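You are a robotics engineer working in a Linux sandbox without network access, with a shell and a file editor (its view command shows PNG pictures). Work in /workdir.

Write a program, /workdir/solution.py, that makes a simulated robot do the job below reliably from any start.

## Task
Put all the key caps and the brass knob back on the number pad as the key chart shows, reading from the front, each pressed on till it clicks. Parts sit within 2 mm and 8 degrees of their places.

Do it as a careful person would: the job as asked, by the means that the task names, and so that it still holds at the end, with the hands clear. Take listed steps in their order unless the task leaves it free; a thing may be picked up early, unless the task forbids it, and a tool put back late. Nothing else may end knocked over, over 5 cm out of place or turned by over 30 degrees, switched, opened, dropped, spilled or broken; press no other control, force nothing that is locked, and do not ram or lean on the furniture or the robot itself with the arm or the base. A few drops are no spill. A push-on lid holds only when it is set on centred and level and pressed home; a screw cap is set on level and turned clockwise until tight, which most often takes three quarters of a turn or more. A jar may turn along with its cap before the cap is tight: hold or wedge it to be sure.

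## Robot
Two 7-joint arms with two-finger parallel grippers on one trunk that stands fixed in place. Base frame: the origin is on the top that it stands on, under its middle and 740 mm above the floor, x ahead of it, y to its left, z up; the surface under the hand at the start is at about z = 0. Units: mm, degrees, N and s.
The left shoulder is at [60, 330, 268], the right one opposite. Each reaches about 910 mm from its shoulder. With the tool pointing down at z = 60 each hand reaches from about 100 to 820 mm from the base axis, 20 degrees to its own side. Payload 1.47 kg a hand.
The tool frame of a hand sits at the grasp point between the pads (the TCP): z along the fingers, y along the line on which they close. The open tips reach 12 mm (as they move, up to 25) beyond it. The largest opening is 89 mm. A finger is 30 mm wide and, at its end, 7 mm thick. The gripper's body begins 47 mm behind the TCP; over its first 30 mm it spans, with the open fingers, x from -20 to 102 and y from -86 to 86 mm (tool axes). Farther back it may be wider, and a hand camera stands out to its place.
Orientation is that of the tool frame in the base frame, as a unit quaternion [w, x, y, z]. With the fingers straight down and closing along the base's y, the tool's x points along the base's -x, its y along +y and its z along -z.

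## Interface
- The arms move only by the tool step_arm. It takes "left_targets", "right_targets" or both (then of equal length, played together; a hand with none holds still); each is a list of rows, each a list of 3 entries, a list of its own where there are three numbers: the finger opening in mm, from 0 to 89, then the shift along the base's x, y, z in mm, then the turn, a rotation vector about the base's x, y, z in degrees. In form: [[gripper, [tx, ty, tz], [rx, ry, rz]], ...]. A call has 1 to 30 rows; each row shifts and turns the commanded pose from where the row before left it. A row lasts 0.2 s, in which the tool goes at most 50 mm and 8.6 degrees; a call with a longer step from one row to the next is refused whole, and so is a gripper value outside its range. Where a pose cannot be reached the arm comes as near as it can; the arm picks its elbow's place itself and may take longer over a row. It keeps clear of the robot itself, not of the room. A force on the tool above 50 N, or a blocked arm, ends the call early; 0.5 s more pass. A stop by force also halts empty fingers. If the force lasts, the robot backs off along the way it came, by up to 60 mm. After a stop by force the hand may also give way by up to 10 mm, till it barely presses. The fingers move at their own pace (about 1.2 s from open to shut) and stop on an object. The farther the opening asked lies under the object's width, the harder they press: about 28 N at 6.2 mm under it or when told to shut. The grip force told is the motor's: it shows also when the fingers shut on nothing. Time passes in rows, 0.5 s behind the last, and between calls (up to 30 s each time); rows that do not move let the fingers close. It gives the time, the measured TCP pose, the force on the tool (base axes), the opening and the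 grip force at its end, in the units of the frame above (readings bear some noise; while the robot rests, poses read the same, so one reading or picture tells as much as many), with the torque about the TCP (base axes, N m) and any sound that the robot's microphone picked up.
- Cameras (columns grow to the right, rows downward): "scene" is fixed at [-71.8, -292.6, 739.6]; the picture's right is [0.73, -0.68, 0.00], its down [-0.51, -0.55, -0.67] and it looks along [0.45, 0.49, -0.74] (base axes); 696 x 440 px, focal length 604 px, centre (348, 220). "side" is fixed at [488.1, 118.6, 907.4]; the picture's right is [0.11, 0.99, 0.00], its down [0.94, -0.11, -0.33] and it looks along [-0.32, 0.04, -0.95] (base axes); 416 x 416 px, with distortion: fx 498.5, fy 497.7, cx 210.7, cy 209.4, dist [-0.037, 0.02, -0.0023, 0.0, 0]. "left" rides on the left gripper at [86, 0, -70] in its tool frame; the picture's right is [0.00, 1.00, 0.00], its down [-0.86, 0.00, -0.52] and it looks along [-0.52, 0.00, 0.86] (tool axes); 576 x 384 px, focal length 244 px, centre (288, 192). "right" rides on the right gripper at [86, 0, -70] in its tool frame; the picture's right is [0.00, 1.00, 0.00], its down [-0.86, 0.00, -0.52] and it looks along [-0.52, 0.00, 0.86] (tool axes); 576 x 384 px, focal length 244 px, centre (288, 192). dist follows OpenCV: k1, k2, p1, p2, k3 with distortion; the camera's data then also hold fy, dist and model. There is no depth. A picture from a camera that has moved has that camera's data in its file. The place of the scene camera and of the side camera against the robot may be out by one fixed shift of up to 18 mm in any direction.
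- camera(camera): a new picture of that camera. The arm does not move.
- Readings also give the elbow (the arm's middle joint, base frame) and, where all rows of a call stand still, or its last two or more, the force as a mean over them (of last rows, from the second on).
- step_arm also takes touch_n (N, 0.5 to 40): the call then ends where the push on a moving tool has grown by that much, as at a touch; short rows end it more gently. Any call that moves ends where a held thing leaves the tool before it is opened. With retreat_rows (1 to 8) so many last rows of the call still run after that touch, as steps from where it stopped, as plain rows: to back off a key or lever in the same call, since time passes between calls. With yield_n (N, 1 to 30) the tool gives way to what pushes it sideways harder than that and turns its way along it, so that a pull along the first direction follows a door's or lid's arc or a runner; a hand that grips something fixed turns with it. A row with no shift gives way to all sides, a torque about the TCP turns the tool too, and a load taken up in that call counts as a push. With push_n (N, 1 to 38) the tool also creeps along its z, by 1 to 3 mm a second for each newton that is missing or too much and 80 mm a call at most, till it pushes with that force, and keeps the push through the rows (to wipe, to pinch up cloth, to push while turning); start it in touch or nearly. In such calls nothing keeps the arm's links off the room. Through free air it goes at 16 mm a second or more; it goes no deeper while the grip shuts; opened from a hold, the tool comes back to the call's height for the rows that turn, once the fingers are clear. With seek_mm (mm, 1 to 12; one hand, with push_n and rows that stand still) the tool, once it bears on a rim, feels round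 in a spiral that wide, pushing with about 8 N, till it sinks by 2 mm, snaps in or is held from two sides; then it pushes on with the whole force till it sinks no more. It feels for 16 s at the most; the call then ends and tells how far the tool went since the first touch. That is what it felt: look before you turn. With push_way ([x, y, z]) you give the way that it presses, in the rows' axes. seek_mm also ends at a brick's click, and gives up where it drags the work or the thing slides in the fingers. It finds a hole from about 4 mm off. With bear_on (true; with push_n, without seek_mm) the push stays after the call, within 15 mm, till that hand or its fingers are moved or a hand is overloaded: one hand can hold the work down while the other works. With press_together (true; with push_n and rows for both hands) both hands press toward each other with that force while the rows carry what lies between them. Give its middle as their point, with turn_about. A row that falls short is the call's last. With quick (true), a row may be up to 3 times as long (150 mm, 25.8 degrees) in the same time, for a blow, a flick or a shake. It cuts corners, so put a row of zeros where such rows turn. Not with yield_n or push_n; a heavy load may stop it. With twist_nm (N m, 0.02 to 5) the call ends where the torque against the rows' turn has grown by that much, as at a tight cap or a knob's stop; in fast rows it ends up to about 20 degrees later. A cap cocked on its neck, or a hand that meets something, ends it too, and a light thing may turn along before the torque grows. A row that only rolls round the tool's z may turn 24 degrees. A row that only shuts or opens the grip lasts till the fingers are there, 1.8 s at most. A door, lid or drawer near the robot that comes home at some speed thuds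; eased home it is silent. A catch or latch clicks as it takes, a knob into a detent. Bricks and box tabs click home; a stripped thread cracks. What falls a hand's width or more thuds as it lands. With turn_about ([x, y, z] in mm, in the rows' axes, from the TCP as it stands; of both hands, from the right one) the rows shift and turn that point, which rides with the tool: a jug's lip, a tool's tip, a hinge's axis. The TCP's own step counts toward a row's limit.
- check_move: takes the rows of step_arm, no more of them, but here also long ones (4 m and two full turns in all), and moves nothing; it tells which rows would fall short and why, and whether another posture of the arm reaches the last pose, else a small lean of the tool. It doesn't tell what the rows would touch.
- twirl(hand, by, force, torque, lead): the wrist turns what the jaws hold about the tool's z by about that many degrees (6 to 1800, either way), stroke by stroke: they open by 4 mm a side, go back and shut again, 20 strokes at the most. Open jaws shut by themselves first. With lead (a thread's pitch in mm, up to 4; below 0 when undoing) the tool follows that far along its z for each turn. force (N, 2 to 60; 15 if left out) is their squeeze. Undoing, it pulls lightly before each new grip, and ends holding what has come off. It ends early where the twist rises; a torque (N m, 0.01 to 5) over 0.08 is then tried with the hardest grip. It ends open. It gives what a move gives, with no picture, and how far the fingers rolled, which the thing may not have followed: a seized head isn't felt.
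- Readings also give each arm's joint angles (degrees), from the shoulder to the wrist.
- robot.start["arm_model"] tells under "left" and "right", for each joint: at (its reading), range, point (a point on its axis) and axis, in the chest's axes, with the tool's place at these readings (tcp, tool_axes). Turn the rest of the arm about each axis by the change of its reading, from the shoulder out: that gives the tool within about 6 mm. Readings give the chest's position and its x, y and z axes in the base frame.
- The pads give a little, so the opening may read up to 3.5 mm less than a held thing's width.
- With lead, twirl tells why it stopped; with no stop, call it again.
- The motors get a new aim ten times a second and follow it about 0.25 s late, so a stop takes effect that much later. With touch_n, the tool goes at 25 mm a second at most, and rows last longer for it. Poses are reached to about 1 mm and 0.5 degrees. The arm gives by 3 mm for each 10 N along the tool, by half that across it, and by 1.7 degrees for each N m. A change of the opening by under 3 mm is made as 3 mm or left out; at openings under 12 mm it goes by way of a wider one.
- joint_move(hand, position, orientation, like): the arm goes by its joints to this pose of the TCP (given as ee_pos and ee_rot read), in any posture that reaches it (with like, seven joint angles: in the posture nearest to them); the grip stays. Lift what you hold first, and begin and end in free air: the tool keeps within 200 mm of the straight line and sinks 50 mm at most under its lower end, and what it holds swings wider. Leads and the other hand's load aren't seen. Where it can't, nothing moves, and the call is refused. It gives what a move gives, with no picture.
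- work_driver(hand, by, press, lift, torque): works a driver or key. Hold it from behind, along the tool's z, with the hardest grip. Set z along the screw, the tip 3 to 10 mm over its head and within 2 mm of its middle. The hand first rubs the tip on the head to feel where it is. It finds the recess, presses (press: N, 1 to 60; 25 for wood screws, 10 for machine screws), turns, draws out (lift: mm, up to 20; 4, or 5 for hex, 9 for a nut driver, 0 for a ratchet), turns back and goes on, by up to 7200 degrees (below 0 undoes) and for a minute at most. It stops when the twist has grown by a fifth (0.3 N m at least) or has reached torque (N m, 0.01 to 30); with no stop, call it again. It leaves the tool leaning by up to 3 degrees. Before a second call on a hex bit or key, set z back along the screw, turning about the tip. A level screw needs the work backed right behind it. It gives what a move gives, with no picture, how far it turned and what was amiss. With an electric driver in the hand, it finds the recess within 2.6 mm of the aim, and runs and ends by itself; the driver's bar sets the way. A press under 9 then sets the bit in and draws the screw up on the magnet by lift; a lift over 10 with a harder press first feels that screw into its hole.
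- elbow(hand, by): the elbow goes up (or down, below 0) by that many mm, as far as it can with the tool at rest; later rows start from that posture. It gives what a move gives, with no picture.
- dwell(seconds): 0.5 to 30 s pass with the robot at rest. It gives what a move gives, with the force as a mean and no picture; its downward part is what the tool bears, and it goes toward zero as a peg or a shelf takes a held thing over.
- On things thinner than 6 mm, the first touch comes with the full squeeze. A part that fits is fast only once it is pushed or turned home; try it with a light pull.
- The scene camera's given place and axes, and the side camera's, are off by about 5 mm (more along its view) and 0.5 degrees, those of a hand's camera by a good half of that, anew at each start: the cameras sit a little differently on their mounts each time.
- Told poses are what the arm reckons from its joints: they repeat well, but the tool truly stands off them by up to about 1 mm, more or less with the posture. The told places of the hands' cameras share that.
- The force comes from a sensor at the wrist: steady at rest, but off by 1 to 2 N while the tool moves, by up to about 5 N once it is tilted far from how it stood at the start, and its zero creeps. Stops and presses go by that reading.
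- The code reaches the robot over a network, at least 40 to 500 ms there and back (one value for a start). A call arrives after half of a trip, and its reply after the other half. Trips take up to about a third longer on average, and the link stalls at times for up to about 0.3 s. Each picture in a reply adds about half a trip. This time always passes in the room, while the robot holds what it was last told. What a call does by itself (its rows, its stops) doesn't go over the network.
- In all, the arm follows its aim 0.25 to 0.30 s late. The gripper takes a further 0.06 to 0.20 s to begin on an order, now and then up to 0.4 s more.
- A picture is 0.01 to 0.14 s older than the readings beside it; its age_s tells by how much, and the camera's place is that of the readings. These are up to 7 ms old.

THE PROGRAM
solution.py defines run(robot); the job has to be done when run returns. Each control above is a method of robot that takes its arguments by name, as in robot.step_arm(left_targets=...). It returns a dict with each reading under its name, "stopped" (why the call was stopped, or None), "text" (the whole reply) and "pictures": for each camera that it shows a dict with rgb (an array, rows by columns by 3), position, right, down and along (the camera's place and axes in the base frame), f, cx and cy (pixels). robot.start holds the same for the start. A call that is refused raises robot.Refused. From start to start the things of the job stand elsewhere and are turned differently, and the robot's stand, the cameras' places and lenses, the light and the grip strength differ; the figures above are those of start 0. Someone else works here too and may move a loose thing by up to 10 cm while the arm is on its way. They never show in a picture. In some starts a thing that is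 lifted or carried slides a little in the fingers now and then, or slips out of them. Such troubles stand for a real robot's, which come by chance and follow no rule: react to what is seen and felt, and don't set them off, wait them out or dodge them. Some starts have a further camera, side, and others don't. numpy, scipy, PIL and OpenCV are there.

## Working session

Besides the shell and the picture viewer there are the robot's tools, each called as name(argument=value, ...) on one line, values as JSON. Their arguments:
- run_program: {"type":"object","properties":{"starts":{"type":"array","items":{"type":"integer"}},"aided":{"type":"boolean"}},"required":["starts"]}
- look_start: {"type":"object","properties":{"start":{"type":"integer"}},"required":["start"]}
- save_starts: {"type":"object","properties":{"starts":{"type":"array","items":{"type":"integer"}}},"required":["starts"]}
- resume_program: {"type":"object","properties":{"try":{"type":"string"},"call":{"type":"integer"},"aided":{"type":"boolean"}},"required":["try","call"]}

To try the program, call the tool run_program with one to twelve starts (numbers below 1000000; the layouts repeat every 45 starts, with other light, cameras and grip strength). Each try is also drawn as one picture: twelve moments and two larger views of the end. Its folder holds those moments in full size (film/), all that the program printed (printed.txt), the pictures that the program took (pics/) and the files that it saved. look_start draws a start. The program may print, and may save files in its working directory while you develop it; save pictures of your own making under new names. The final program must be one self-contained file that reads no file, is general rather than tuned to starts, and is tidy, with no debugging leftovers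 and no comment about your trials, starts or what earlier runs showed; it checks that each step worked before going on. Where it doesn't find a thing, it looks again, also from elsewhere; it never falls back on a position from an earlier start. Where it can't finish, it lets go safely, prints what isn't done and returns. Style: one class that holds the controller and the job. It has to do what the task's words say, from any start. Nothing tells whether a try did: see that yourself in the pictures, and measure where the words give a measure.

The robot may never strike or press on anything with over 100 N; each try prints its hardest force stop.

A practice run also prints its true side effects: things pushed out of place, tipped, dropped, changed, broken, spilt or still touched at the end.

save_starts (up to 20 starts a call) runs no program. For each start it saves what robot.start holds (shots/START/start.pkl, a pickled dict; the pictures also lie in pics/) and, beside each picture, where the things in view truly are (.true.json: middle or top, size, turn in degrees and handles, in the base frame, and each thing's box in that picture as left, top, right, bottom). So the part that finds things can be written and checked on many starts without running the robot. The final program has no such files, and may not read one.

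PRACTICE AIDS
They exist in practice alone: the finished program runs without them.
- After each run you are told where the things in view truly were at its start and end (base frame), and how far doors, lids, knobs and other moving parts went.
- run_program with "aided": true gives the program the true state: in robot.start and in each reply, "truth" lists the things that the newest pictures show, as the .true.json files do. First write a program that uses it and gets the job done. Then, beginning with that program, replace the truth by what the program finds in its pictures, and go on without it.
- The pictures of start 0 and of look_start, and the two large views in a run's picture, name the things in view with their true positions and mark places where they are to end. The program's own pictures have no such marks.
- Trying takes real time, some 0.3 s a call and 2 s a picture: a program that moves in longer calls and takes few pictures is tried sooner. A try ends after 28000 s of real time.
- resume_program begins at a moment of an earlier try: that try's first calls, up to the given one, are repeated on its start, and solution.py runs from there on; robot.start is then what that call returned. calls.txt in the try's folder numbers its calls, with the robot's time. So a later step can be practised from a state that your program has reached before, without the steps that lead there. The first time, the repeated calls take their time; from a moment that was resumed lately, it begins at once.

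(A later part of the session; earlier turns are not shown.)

run_program(starts=[2,5,7,14,20,35], aided=true)

```text
start 2: the program did not end by itself; ended at 14178 s after 7960 calls; force stops 0; side effects: none; picture: runs/025_start2/film.png
truly, at the start (base frame, mm): brass knob middle [234.0, 212.0, 12.0], turned 96.0 degrees; lock key cap middle [210.0, 642.0, 10.0], turned -85.0 degrees; divide key cap middle [295.0, 264.0, 10.0], turned -90.0 degrees; times key cap middle [285.0, 614.0, 10.0], turned -75.0 degrees; minus key cap middle [361.0, 271.0, 10.0], turned -79.0 degrees; seven key cap middle [300.0, 218.0, 10.0], turned -174.0 degrees; eight key cap middle [365.0, 225.0, 10.0], turned 6.0 degrees; nine key cap middle [285.0, 681.0, 10.0], turned 154.0 degrees; plus key cap middle [146.0, 625.0, 10.0], turned -75.0 degrees; four key cap middle [158.0, 581.0, 10.0], turned -69.0 degrees; five key cap middle [229.0, 257.0, 10.0], turned -74.0 degrees; six key cap middle [233.0, 611.0, 10.0], turned -123.0 degrees; one key cap middle [290.0, 310.0, 10.0], turned -76.0 degrees; two key cap middle [297.0, 569.0, 10.0], turned -83.0 degrees; three key cap middle [356.0, 317.0, 10.0], turned -96.0 degrees; enter key cap middle [225.0, 303.0, 10.0], turned -84.0 degrees
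truly, at the end (base frame, mm): brass knob middle [234.0, 212.0, 12.0], turned 96.0 degrees; lock key cap middle [210.0, 642.0, 10.0], turned -85.0 degrees; divide key cap middle [295.0, 264.0, 10.0], turned -90.0 degrees; times key cap middle [285.0, 614.0, 10.0], turned -75.0 degrees; minus key cap middle [361.0, 271.0, 10.0], turned -79.0 degrees; seven key cap middle [300.0, 218.0, 10.0], turned -174.0 degrees; eight key cap middle [365.0, 225.0, 10.0], turned 6.0 degrees; nine key cap middle [285.0, 681.0, 10.0], turned 154.0 degrees; plus key cap middle [146.0, 625.0, 10.0], turned -75.0 degrees; four key cap middle [158.0, 581.0, 10.0], turned -69.0 degrees; five key cap middle [229.0, 257.0, 10.0], turned -74.0 degrees; six key cap middle [233.0, 611.0, 10.0], turned -123.0 degrees; one key cap middle [290.0, 310.0, 10.0], turned -76.0 degrees; two key cap middle [297.0, 569.0, 10.0], turned -83.0 degrees; three key cap middle [356.0, 317.0, 10.0], turned -96.0 degrees; enter key cap middle [225.0, 303.0, 10.0], turned -84.0 degrees
[34] calib [  0.27  -1.3    1.54   0.16  -0.12  -0.03 268.59 409.3    5.97] [0.14 0.54 0.24 0.34] 0.22 [17, 16, 17, 17, 17, 17, 17, 17]

start 5: the program did not end by itself; ended at 8626 s after 5071 calls; force stops 0; side effects: none; picture: runs/025_start5/film.png
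truly, at the start (base frame, mm): brass knob middle [264.0, -14.0, 12.0], turned 94.0 degrees; lock key cap middle [244.0, 384.0, 10.0], turned -83.0 degrees; divide key cap middle [327.0, 37.0, 10.0], turned -92.0 degrees; times key cap middle [321.0, 360.0, 10.0], turned -73.0 degrees; minus key cap middle [393.0, 42.0, 10.0], turned -81.0 degrees; seven key cap middle [330.0, -9.0, 10.0], turned -176.0 degrees; eight key cap middle [396.0, -4.0, 10.0], turned 4.0 degrees; nine key cap middle [308.0, 404.0, 10.0], turned 17.0 degrees; plus key cap middle [181.0, 365.0, 10.0], turned -73.0 degrees; four key cap middle [195.0, 321.0, 10.0], turned -67.0 degrees; five key cap middle [269.0, 39.0, 10.0], turned 131.0 degrees; six key cap middle [258.0, 340.0, 10.0], turned -61.0 degrees; one key cap middle [323.0, 83.0, 10.0], turned -78.0 degrees; two key cap middle [319.0, 297.0, 10.0], turned -155.0 degrees; three key cap middle [389.0, 88.0, 10.0], turned -98.0 degrees; enter key cap middle [247.0, 82.0, 10.0], turned 59.0 degrees
truly, at the end (base frame, mm): brass knob middle [264.0, -14.0, 12.0], turned 94.0 degrees; lock key cap middle [244.0, 384.0, 10.0], turned -83.0 degrees; divide key cap middle [341.0, 194.0, 31.0], turned -86.0 degrees; times key cap middle [292.0, 366.0, 10.0], turned -65.0 degrees; minus key cap middle [344.0, 156.0, 31.0], turned -86.0 degrees; seven key cap middle [330.0, -9.0, 10.0], turned -176.0 degrees; eight key cap middle [396.0, -4.0, 10.0], turned 4.0 degrees; nine key cap middle [308.0, 404.0, 10.0], turned 17.0 degrees; plus key cap middle [181.0, 365.0, 10.0], turned -73.0 degrees; four key cap middle [193.0, 320.0, 10.0], turned -63.0 degrees; five key cap middle [440.0, 327.0, 9.0], turned -57.0 degrees; six key cap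 middle [258.0, 340.0, 10.0], turned -61.0 degrees; one key cap middle [323.0, 83.0, 10.0], turned -78.0 degrees; two key cap middle [319.0, 297.0, 10.0], turned -155.0 degrees; three key cap middle [389.0, 88.0, 10.0], turned -98.0 degrees; enter key cap middle [247.0, 82.0, 10.0], turned 59.0 degrees
[32] calib [  0.01   0.45   1.27   0.03  -0.11   0.01 303.81 182.71   4.11] [0.14 0.34 0.24 0.24] 0.26 [17, 16, 17, 17, 17, 17, 17, 17]
found 18
[41] lock: there is no room to take it
[41] lock: there is no room to take it
[70] times: nothing was felt below the fingers
[74] times: it does not lie as it was seen
[109] four: the arm was stopped (stopped in row 3 (left hand): the held thing left the tool; the commanded pose is now the measured one)
[116] four: nothing was felt below the fingers
[128] five: the arm was stopped on its way

start 7: the program ran to its end; ended at 971 s after 542 calls; force stops 0; side effects: none; picture: runs/025_start7/film.png
truly, at the start (base frame, mm): brass knob middle [237.0, 13.0, 12.0], turned 92.0 degrees; lock key cap middle [288.0, 414.0, 10.0], turned -107.0 degrees; divide key cap middle [301.0, 62.0, 10.0], turned -94.0 degrees; times key cap middle [348.0, 360.0, 10.0], turned -97.0 degrees; minus key cap middle [367.0, 64.0, 10.0], turned -83.0 degrees; seven key cap middle [303.0, 16.0, 10.0], turned -178.0 degrees; eight key cap middle [359.0, 30.0, 10.0], turned 82.0 degrees; nine key cap middle [354.0, 406.0, 10.0], turned -7.0 degrees; plus key cap middle [223.0, 422.0, 10.0], turned -97.0 degrees; four key cap middle [217.0, 376.0, 10.0], turned -91.0 degrees; five key cap middle [235.0, 59.0, 10.0], turned -78.0 degrees; six key cap middle [282.0, 368.0, 10.0], turned -85.0 degrees; one key cap middle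 [299.0, 108.0, 10.0], turned -80.0 degrees; two key cap middle [342.0, 314.0, 10.0], turned -105.0 degrees; three key cap middle [365.0, 110.0, 10.0], turned -100.0 degrees; enter key cap middle [233.0, 105.0, 10.0], turned -88.0 degrees
truly, at the end (base frame, mm): brass knob middle [350.0, 181.0, 30.0], turned 125.0 degrees; lock key cap middle [321.0, 237.0, 31.0], turned -87.0 degrees; divide key cap middle [322.0, 218.0, 31.0], turned -88.0 degrees; times key cap middle [322.0, 199.0, 31.0], turned -88.0 degrees; minus key cap middle [323.0, 180.0, 31.0], turned -92.0 degrees; seven key cap middle [302.0, 237.0, 31.0], turned -88.0 degrees; eight key cap middle [303.0, 217.0, 31.0], turned -86.0 degrees; nine key cap middle [303.0, 198.0, 31.0], turned -88.0 degrees; plus key cap middle [295.0, 179.0, 31.0], turned -88.0 degrees; four key cap middle [283.0, 236.0, 31.0], turned -88.0 degrees; five key cap middle [284.0, 217.0, 31.0], turned -88.0 degrees; six key cap middle [284.0, 198.0, 31.0], turned -87.0 degrees; one key cap middle [264.0, 235.0, 31.0], turned -88.0 degrees; two key cap middle [265.0, 216.0, 31.0], turned -89.0 degrees; three key cap middle [265.0, 197.0, 31.0], turned -89.0 degrees; enter key cap middle [257.0, 178.0, 31.0], turned -86.0 degrees
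[32] calib [ -1.57  -1.67   4.87   0.04   0.31   0.04 283.23 207.59   2.27] [0.24 0.14 0.04 0.14] 0.29 [17, 16, 17, 17, 17, 17, 17, 17]
found 18
[40] lock: there is no room to take it
[40] lock: there is no room to take it
[394] plus: there is no room to take it
[394] plus: there is no room to take it
not done []
min room 5 calls 537 t 970.0

start 14: the program ran to its end; ended at 943 s after 610 calls; force stops 0; side effects: none; picture: runs/025_start14/film.png
truly, at the start (base frame, mm): brass knob middle [198.0, 258.0, 12.0], turned 99.0 degrees; lock key cap middle [149.0, 652.0, 10.0], turned -103.0 degrees; divide key cap middle [256.0, 314.0, 10.0], turned -87.0 degrees; times key cap middle [210.0, 622.0, 10.0], turned -81.0 degrees; minus key cap middle [321.0, 324.0, 10.0], turned -76.0 degrees; seven key cap middle [263.0, 268.0, 10.0], turned -171.0 degrees; eight key cap middle [328.0, 278.0, 10.0], turned 9.0 degrees; nine key cap middle [203.0, 667.0, 10.0], turned 9.0 degrees; plus key cap middle [73.0, 647.0, 10.0], turned -81.0 degrees; four key cap middle [80.0, 602.0, 10.0], turned -75.0 degrees; five key cap middle [191.0, 304.0, 10.0], turned -71.0 degrees; six key cap middle [152.0, 604.0, 10.0], turned 117.0 degrees; one key cap middle [249.0, 359.0, 10.0], turned -73.0 degrees; two key cap middle [237.0, 575.0, 10.0], turned -97.0 degrees; three key cap middle [314.0, 369.0, 10.0], turned -93.0 degrees; enter key cap middle [184.0, 349.0, 10.0], turned -81.0 degrees
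truly, at the end (base frame, mm): brass knob middle [304.0, 437.0, 30.0], turned -157.0 degrees; lock key cap middle [271.0, 490.0, 31.0], turned -84.0 degrees; divide key cap middle [273.0, 471.0, 31.0], turned -84.0 degrees; times key cap middle [275.0, 452.0, 31.0], turned -83.0 degrees; minus key cap middle [277.0, 433.0, 31.0], turned -84.0 degrees; seven key cap middle [252.0, 488.0, 31.0], turned -84.0 degrees; eight key cap middle [254.0, 469.0, 31.0], turned -83.0 degrees; nine key cap middle [256.0, 450.0, 31.0], turned -84.0 degrees; plus key cap middle [249.0, 430.0, 31.0], turned -84.0 degrees; four key cap middle [233.0, 486.0, 31.0], turned -83.0 degrees; five key cap middle [235.0, 467.0, 31.0], turned -84.0 degrees; six key cap middle [237.0, 448.0, 31.0], turned -83.0 degrees; one key cap middle [214.0, 484.0, 31.0], turned -83.0 degrees; two key cap middle [216.0, 465.0, 31.0], turned -81.0 degrees; three key cap middle [218.0, 446.0, 31.0], turned -84.0 degrees; enter key cap middle [211.0, 426.0, 31.0], turned -83.0 degrees
[39] calib [ -0.32  -2.95  -0.31   0.26   0.1    0.15 236.18 456.55   7.01] [0.14 0.24 0.14 0.34] 0.37 [17, 16, 17, 17, 17, 17, 17, 17]
found 18
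[77] divide: nothing was felt below the fingers
[81] divide: it does not lie as it was seen
[294] eight: the arm was stopped on its way
[455] enter: there is no room to take it
[455] enter: there is no room to take it
[575] knob: it did not go onto its stem
not done []
min room 30 calls 606 t 943.0

start 20: the program ran to its end; ended at 793 s after 511 calls; force stops 0; side effects: none; picture: runs/025_start20/film.png
truly, at the start (base frame, mm): brass knob middle [255.0, -43.0, 12.0], turned 86.0 degrees; lock key cap middle [301.0, 358.0, 10.0], turned -110.0 degrees; divide key cap middle [324.0, -2.0, 10.0], turned -100.0 degrees; times key cap middle [375.0, 311.0, 10.0], turned -170.0 degrees; minus key cap middle [396.0, -18.0, 10.0], turned -40.0 degrees; seven key cap middle [321.0, -47.0, 10.0], turned 176.0 degrees; eight key cap middle [387.0, -52.0, 10.0], turned -4.0 degrees; nine key cap middle [366.0, 346.0, 10.0], turned -10.0 degrees; plus key cap middle [236.0, 369.0, 10.0], turned -100.0 degrees; four key cap middle [239.0, 331.0, 10.0], turned -170.0 degrees; five key cap middle [258.0, 3.0, 10.0], turned -84.0 degrees; six key cap middle [311.0, 307.0, 10.0], turned 40.0 degrees; one key cap middle [327.0, 44.0, 10.0], turned -86.0 degrees; two key cap middle [350.0, 256.0, 10.0], turned -108.0 degrees; three key cap middle [393.0, 40.0, 10.0], turned -106.0 degrees; enter key cap middle [261.0, 49.0, 10.0], turned -94.0 degrees
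truly, at the end (base frame, mm): brass knob middle [384.0, 112.0, 30.0], turned 113.0 degrees; lock key cap middle [361.0, 171.0, 31.0], turned -93.0 degrees; divide key cap middle [359.0, 152.0, 31.0], turned -94.0 degrees; times key cap middle [358.0, 133.0, 31.0], turned -94.0 degrees; minus key cap middle [357.0, 114.0, 31.0], turned -94.0 degrees; seven key cap middle [342.0, 172.0, 31.0], turned -93.0 degrees; eight key cap middle [340.0, 153.0, 31.0], turned -95.0 degrees; nine key cap middle [339.0, 134.0, 31.0], turned -95.0 degrees; plus key cap middle [328.0, 116.0, 31.0], turned -96.0 degrees; four key cap middle [323.0, 174.0, 31.0], turned -94.0 degrees; five key cap middle [321.0, 155.0, 31.0], turned -94.0 degrees; six key cap middle [320.0, 135.0, 32.0], turned -94.0 degrees; one key cap middle [304.0, 175.0, 31.0], turned -94.0 degrees; two key cap middle [302.0, 156.0, 31.0], turned -94.0 degrees; three key cap middle [301.0, 137.0, 31.0], turned -94.0 degrees; enter key cap middle [290.0, 118.0, 31.0], turned -94.0 degrees
[32] calib [ -3.75  -2.07  -4.92   0.21  -0.28  -0.18 320.88 145.27  -3.9 ] [-0.16  0.14  0.04  0.14] 0.31 [17, 16, 17, 17, 17, 17, 17, 16]
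found 18
[166] five: it does not lie as it was seen
[170] five: it does not lie as it was seen
[395] plus: there is no room to take it
[395] plus: there is no room to take it
not done []
min room 19 calls 511 t 792.8

start 35: the program ran to its end; ended at 884 s after 558 calls; force stops 0; side effects: none; picture: runs/025_start35/film.png
truly, at the start (base frame, mm): brass knob middle [262.0, 4.0, 12.0], turned 88.0 degrees; lock key cap middle [242.0, 404.0, 10.0], turned -85.0 degrees; divide key cap middle [329.0, 48.0, 10.0], turned -98.0 degrees; times key cap middle [319.0, 389.0, 10.0], turned -96.0 degrees; minus key cap middle [405.0, 57.0, 10.0], turned -20.0 degrees; seven key cap middle [328.0, 2.0, 10.0], turned 178.0 degrees; eight key cap middle [394.0, 0.0, 10.0], turned -2.0 degrees; nine key cap middle [306.0, 422.0, 10.0], turned 15.0 degrees; plus key cap middle [178.0, 387.0, 10.0], turned -75.0 degrees; four key cap middle [190.0, 343.0, 10.0], turned -69.0 degrees; five key cap middle [263.0, 50.0, 10.0], turned -82.0 degrees; six key cap middle [254.0, 360.0, 10.0], turned -63.0 degrees; one key cap middle [331.0, 94.0, 10.0], turned -84.0 degrees; two key cap middle [350.0, 320.0, 10.0], turned -123.0 degrees; three key cap middle [397.0, 92.0, 10.0], turned -104.0 degrees; enter key cap middle [265.0, 96.0, 10.0], turned -92.0 degrees
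truly, at the end (base frame, mm): brass knob middle [387.0, 164.0, 30.0], turned 118.0 degrees; lock key cap middle [362.0, 222.0, 31.0], turned -92.0 degrees; divide key cap middle [361.0, 203.0, 31.0], turned -92.0 degrees; times key cap middle [361.0, 184.0, 31.0], turned -93.0 degrees; minus key cap middle [360.0, 165.0, 31.0], turned -92.0 degrees; seven key cap middle [343.0, 222.0, 31.0], turned -93.0 degrees; eight key cap middle [342.0, 203.0, 31.0], turned -90.0 degrees; nine key cap middle [342.0, 184.0, 31.0], turned -92.0 degrees; plus key cap middle [178.0, 387.0, 10.0], turned -75.0 degrees; four key cap middle [324.0, 223.0, 31.0], turned -93.0 degrees; five key cap middle [323.0, 204.0, 31.0], turned -92.0 degrees; six key cap middle [323.0, 185.0, 31.0], turned -92.0 degrees; one key cap middle [305.0, 224.0, 31.0], turned -92.0 degrees; two key cap middle [304.0, 205.0, 31.0], turned -92.0 degrees; three key cap middle [304.0, 186.0, 31.0], turned -93.0 degrees; enter key cap middle [265.0, 96.0, 10.0], turned -92.0 degrees
[32] calib [ -0.47  -1.9    2.8    0.22   0.05  -0.01 322.24 195.06  -2.16] [0.14 0.24 0.34 0.34] 0.3 [17, 16, 17, 17, 17, 17, 17, 17]
found 18
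[57] lock: there is no room to take it
[57] lock: there is no room to take it
[134] four: there is no room to take it
[134] four: there is no room to take it
[226] dot: it has slid in the fingers
[245] dot: it has slid in the fingers
[394] plus: there is no room to take it
[394] plus: there is no room to take it
[397] enter: it is no longer where it was seen
[403] enter: it is no longer where it was seen
[509] plus: there is no room to take it
[509] plus: there is no room to take it
[514] enter: it is no longer where it was seen
[520] enter: it is no longer where it was seen
[521] plus: there is no room to take it
[526] enter: it is no longer where it was seen
not done ['plus', 'enter']
min room 24 calls 558 t 884.0
```

```bash
cd /workdir; ls -la --time-style=full-iso runs/025_start*/log.txt runs/025_start*/shots.pkl | cut -c25-; sed -n '36,60p' runs/025_start2/log.txt | cut -c1-150; tail -4 runs/025_start2/log.txt | cut -c1-150; du -sh runs/025_start2 runs/025_start5; df -h /workdir | tail -1
```

```text
    93184 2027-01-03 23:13:45.202276749 +0000 runs/025_start14/log.txt
 61494232 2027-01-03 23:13:45.170276747 +0000 runs/025_start14/shots.pkl
   612356 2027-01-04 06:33:31.935389697 +0000 runs/025_start2/log.txt
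    66087 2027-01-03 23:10:03.522267398 +0000 runs/025_start20/log.txt
 51459415 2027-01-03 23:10:03.482267397 +0000 runs/025_start20/shots.pkl
    71471 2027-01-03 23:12:15.374272960 +0000 runs/025_start35/log.txt
 62149683 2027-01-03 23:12:15.346272959 +0000 runs/025_start35/shots.pkl
   413434 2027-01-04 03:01:17.110852563 +0000 runs/025_start5/log.txt
    69811 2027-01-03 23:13:01.398274901 +0000 runs/025_start7/log.txt
 52796504 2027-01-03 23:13:01.366274900 +0000 runs/025_start7/shots.pkl
35 joint t 67.5 [494.9, 261.2, 233.6] F [-0.3, -0.2, -1.0] op 0.0 22.9 q [  76  -15  -94  164  -49  -48 -151] 0 cl [ 76  83  16 168] 
36 joint t 70.7 [367.6, 630.1, 191.5] F [0.0, 0.3, -0.5] op 0.0 22.9 q [  55  -22  -71  155   72  -51 -132] 0 cl [ 78 111  25 160] 
37 joint t 72.8 [172.8, 565.2, 105.2] F [0.1, 0.0, -0.4] op 0.0 22.8 q [  34  -32  -80  143  137  -51 -105] 2 cl [ 45 129  37  75] 
38 PICTURE 9 search 
39 joint t 78.9 [263.9, 237.4, 105.4] F [0.3, -0.1, -0.2] op 0.0 22.7 q [110 -30 -68 149 141 -49  27] 2 cl [191  54  31  75] 
40 PICTURE 10 search 
41 joint t 85.4 [324.4, 257.1, 105.1] F [0.0, 0.0, -0.1] op 0.0 22.8 q [ 118  -32  -84  140  137  -52 -115] 3 cl [133 140  37  75] 
42 PICTURE 11 search 
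43 joint t 90.9 [291.5, 578.2, 105.2] F [-0.5, 0.0, -0.2] op 0.0 22.1 q [  72  -34 -101  125  137  -54  -93] 2 cl [ 45 189  37  75] 
44 PICTURE 12 search 
45 joint t 95.9 [212.5, 509.6, 105.1] F [0.1, 0.0, -0.1] op 0.0 22.7 q [ 40 -30 -72 147 140 -49   0] 0 cl [103 100  33  75] 
46 PICTURE 13 search 
47 joint t 101.0 [292.8, 481.3, 105.1] F [0.1, 0.0, -0.2] op 0.0 22.9 q [ 70 -32 -85 139 137 -51 -75] 2 cl [109 147  37  75] 
48 PICTURE 14 search 
49 joint t 105.3 [240.0, 185.0, 105.1] F [0.0, 0.2, 0.1] op 0.0 22.3 q [128 -31 -71 149 139 -50 -90] 0 cl [218 103  31  75] 
50 PICTURE 15 search 
51 joint t 111.7 [204.4, 321.7, 104.9] F [0.1, 0.0, -0.1] op 0.0 22.8 q [ 61 -34 -39 164 151 -47   2] 2 cl [139   8  17  75] 
52 PICTURE 16 search 
53 joint t 116.7 [357.3, 393.6, 105.0] F [0.0, -0.1, -0.2] op 0.0 23.5 q [  98  -32  -93  133  138  -52 -101] 1 cl [ 95 169  36  75] 
54 PICTURE 17 search 
55 joint t 121.5 [420.5, 185.3, 104.9] F [0.2, 0.1, 0.1] op 0.0 23.2 q [ 148  -47 -102  115  126  -64 -109] 3 cl [ 63 217  26  75] 
56 PICTURE 18 search 
57 joint t 129.4 [188.2, 137.0, 104.8] F [0.0, -0.1, 0.0] op 0.0 22.3 q [143 -27 -70 148 143 -47 102] 3 cl [263  59  31  75] 
58 PICTURE 19 search 
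59 joint t 135.3 [96.5, 505.0, 105.2] F [0.2, -0.2, 0.1] op 0.0 22.7 q [-12 -28 -49 157 149 -45   8] 0 cl [99 25 23 75] 
7956 PICTURE 3968 search 
7957 joint t 14174.4 [45.4, 189.6, 105.3] F [1.3, -1.6, 0.9] op 0.0 22.9 q [152 -34 -37 164 151 -47   5] 3 cl [277   1  16  75] 
7958 PICTURE 3969 search 
7959 joint t 14177.8 [45.4, 189.6, 105.3] F [1.4, -1.6, 0.9] op 0.0 23.0 q [152 -34 -37 164 151 -47   5] 3 cl [277   1  16  75] 
1.1G	runs/025_start2
839M	runs/025_start5
/dev/vda        252G  4.2G   77G   6% /
```

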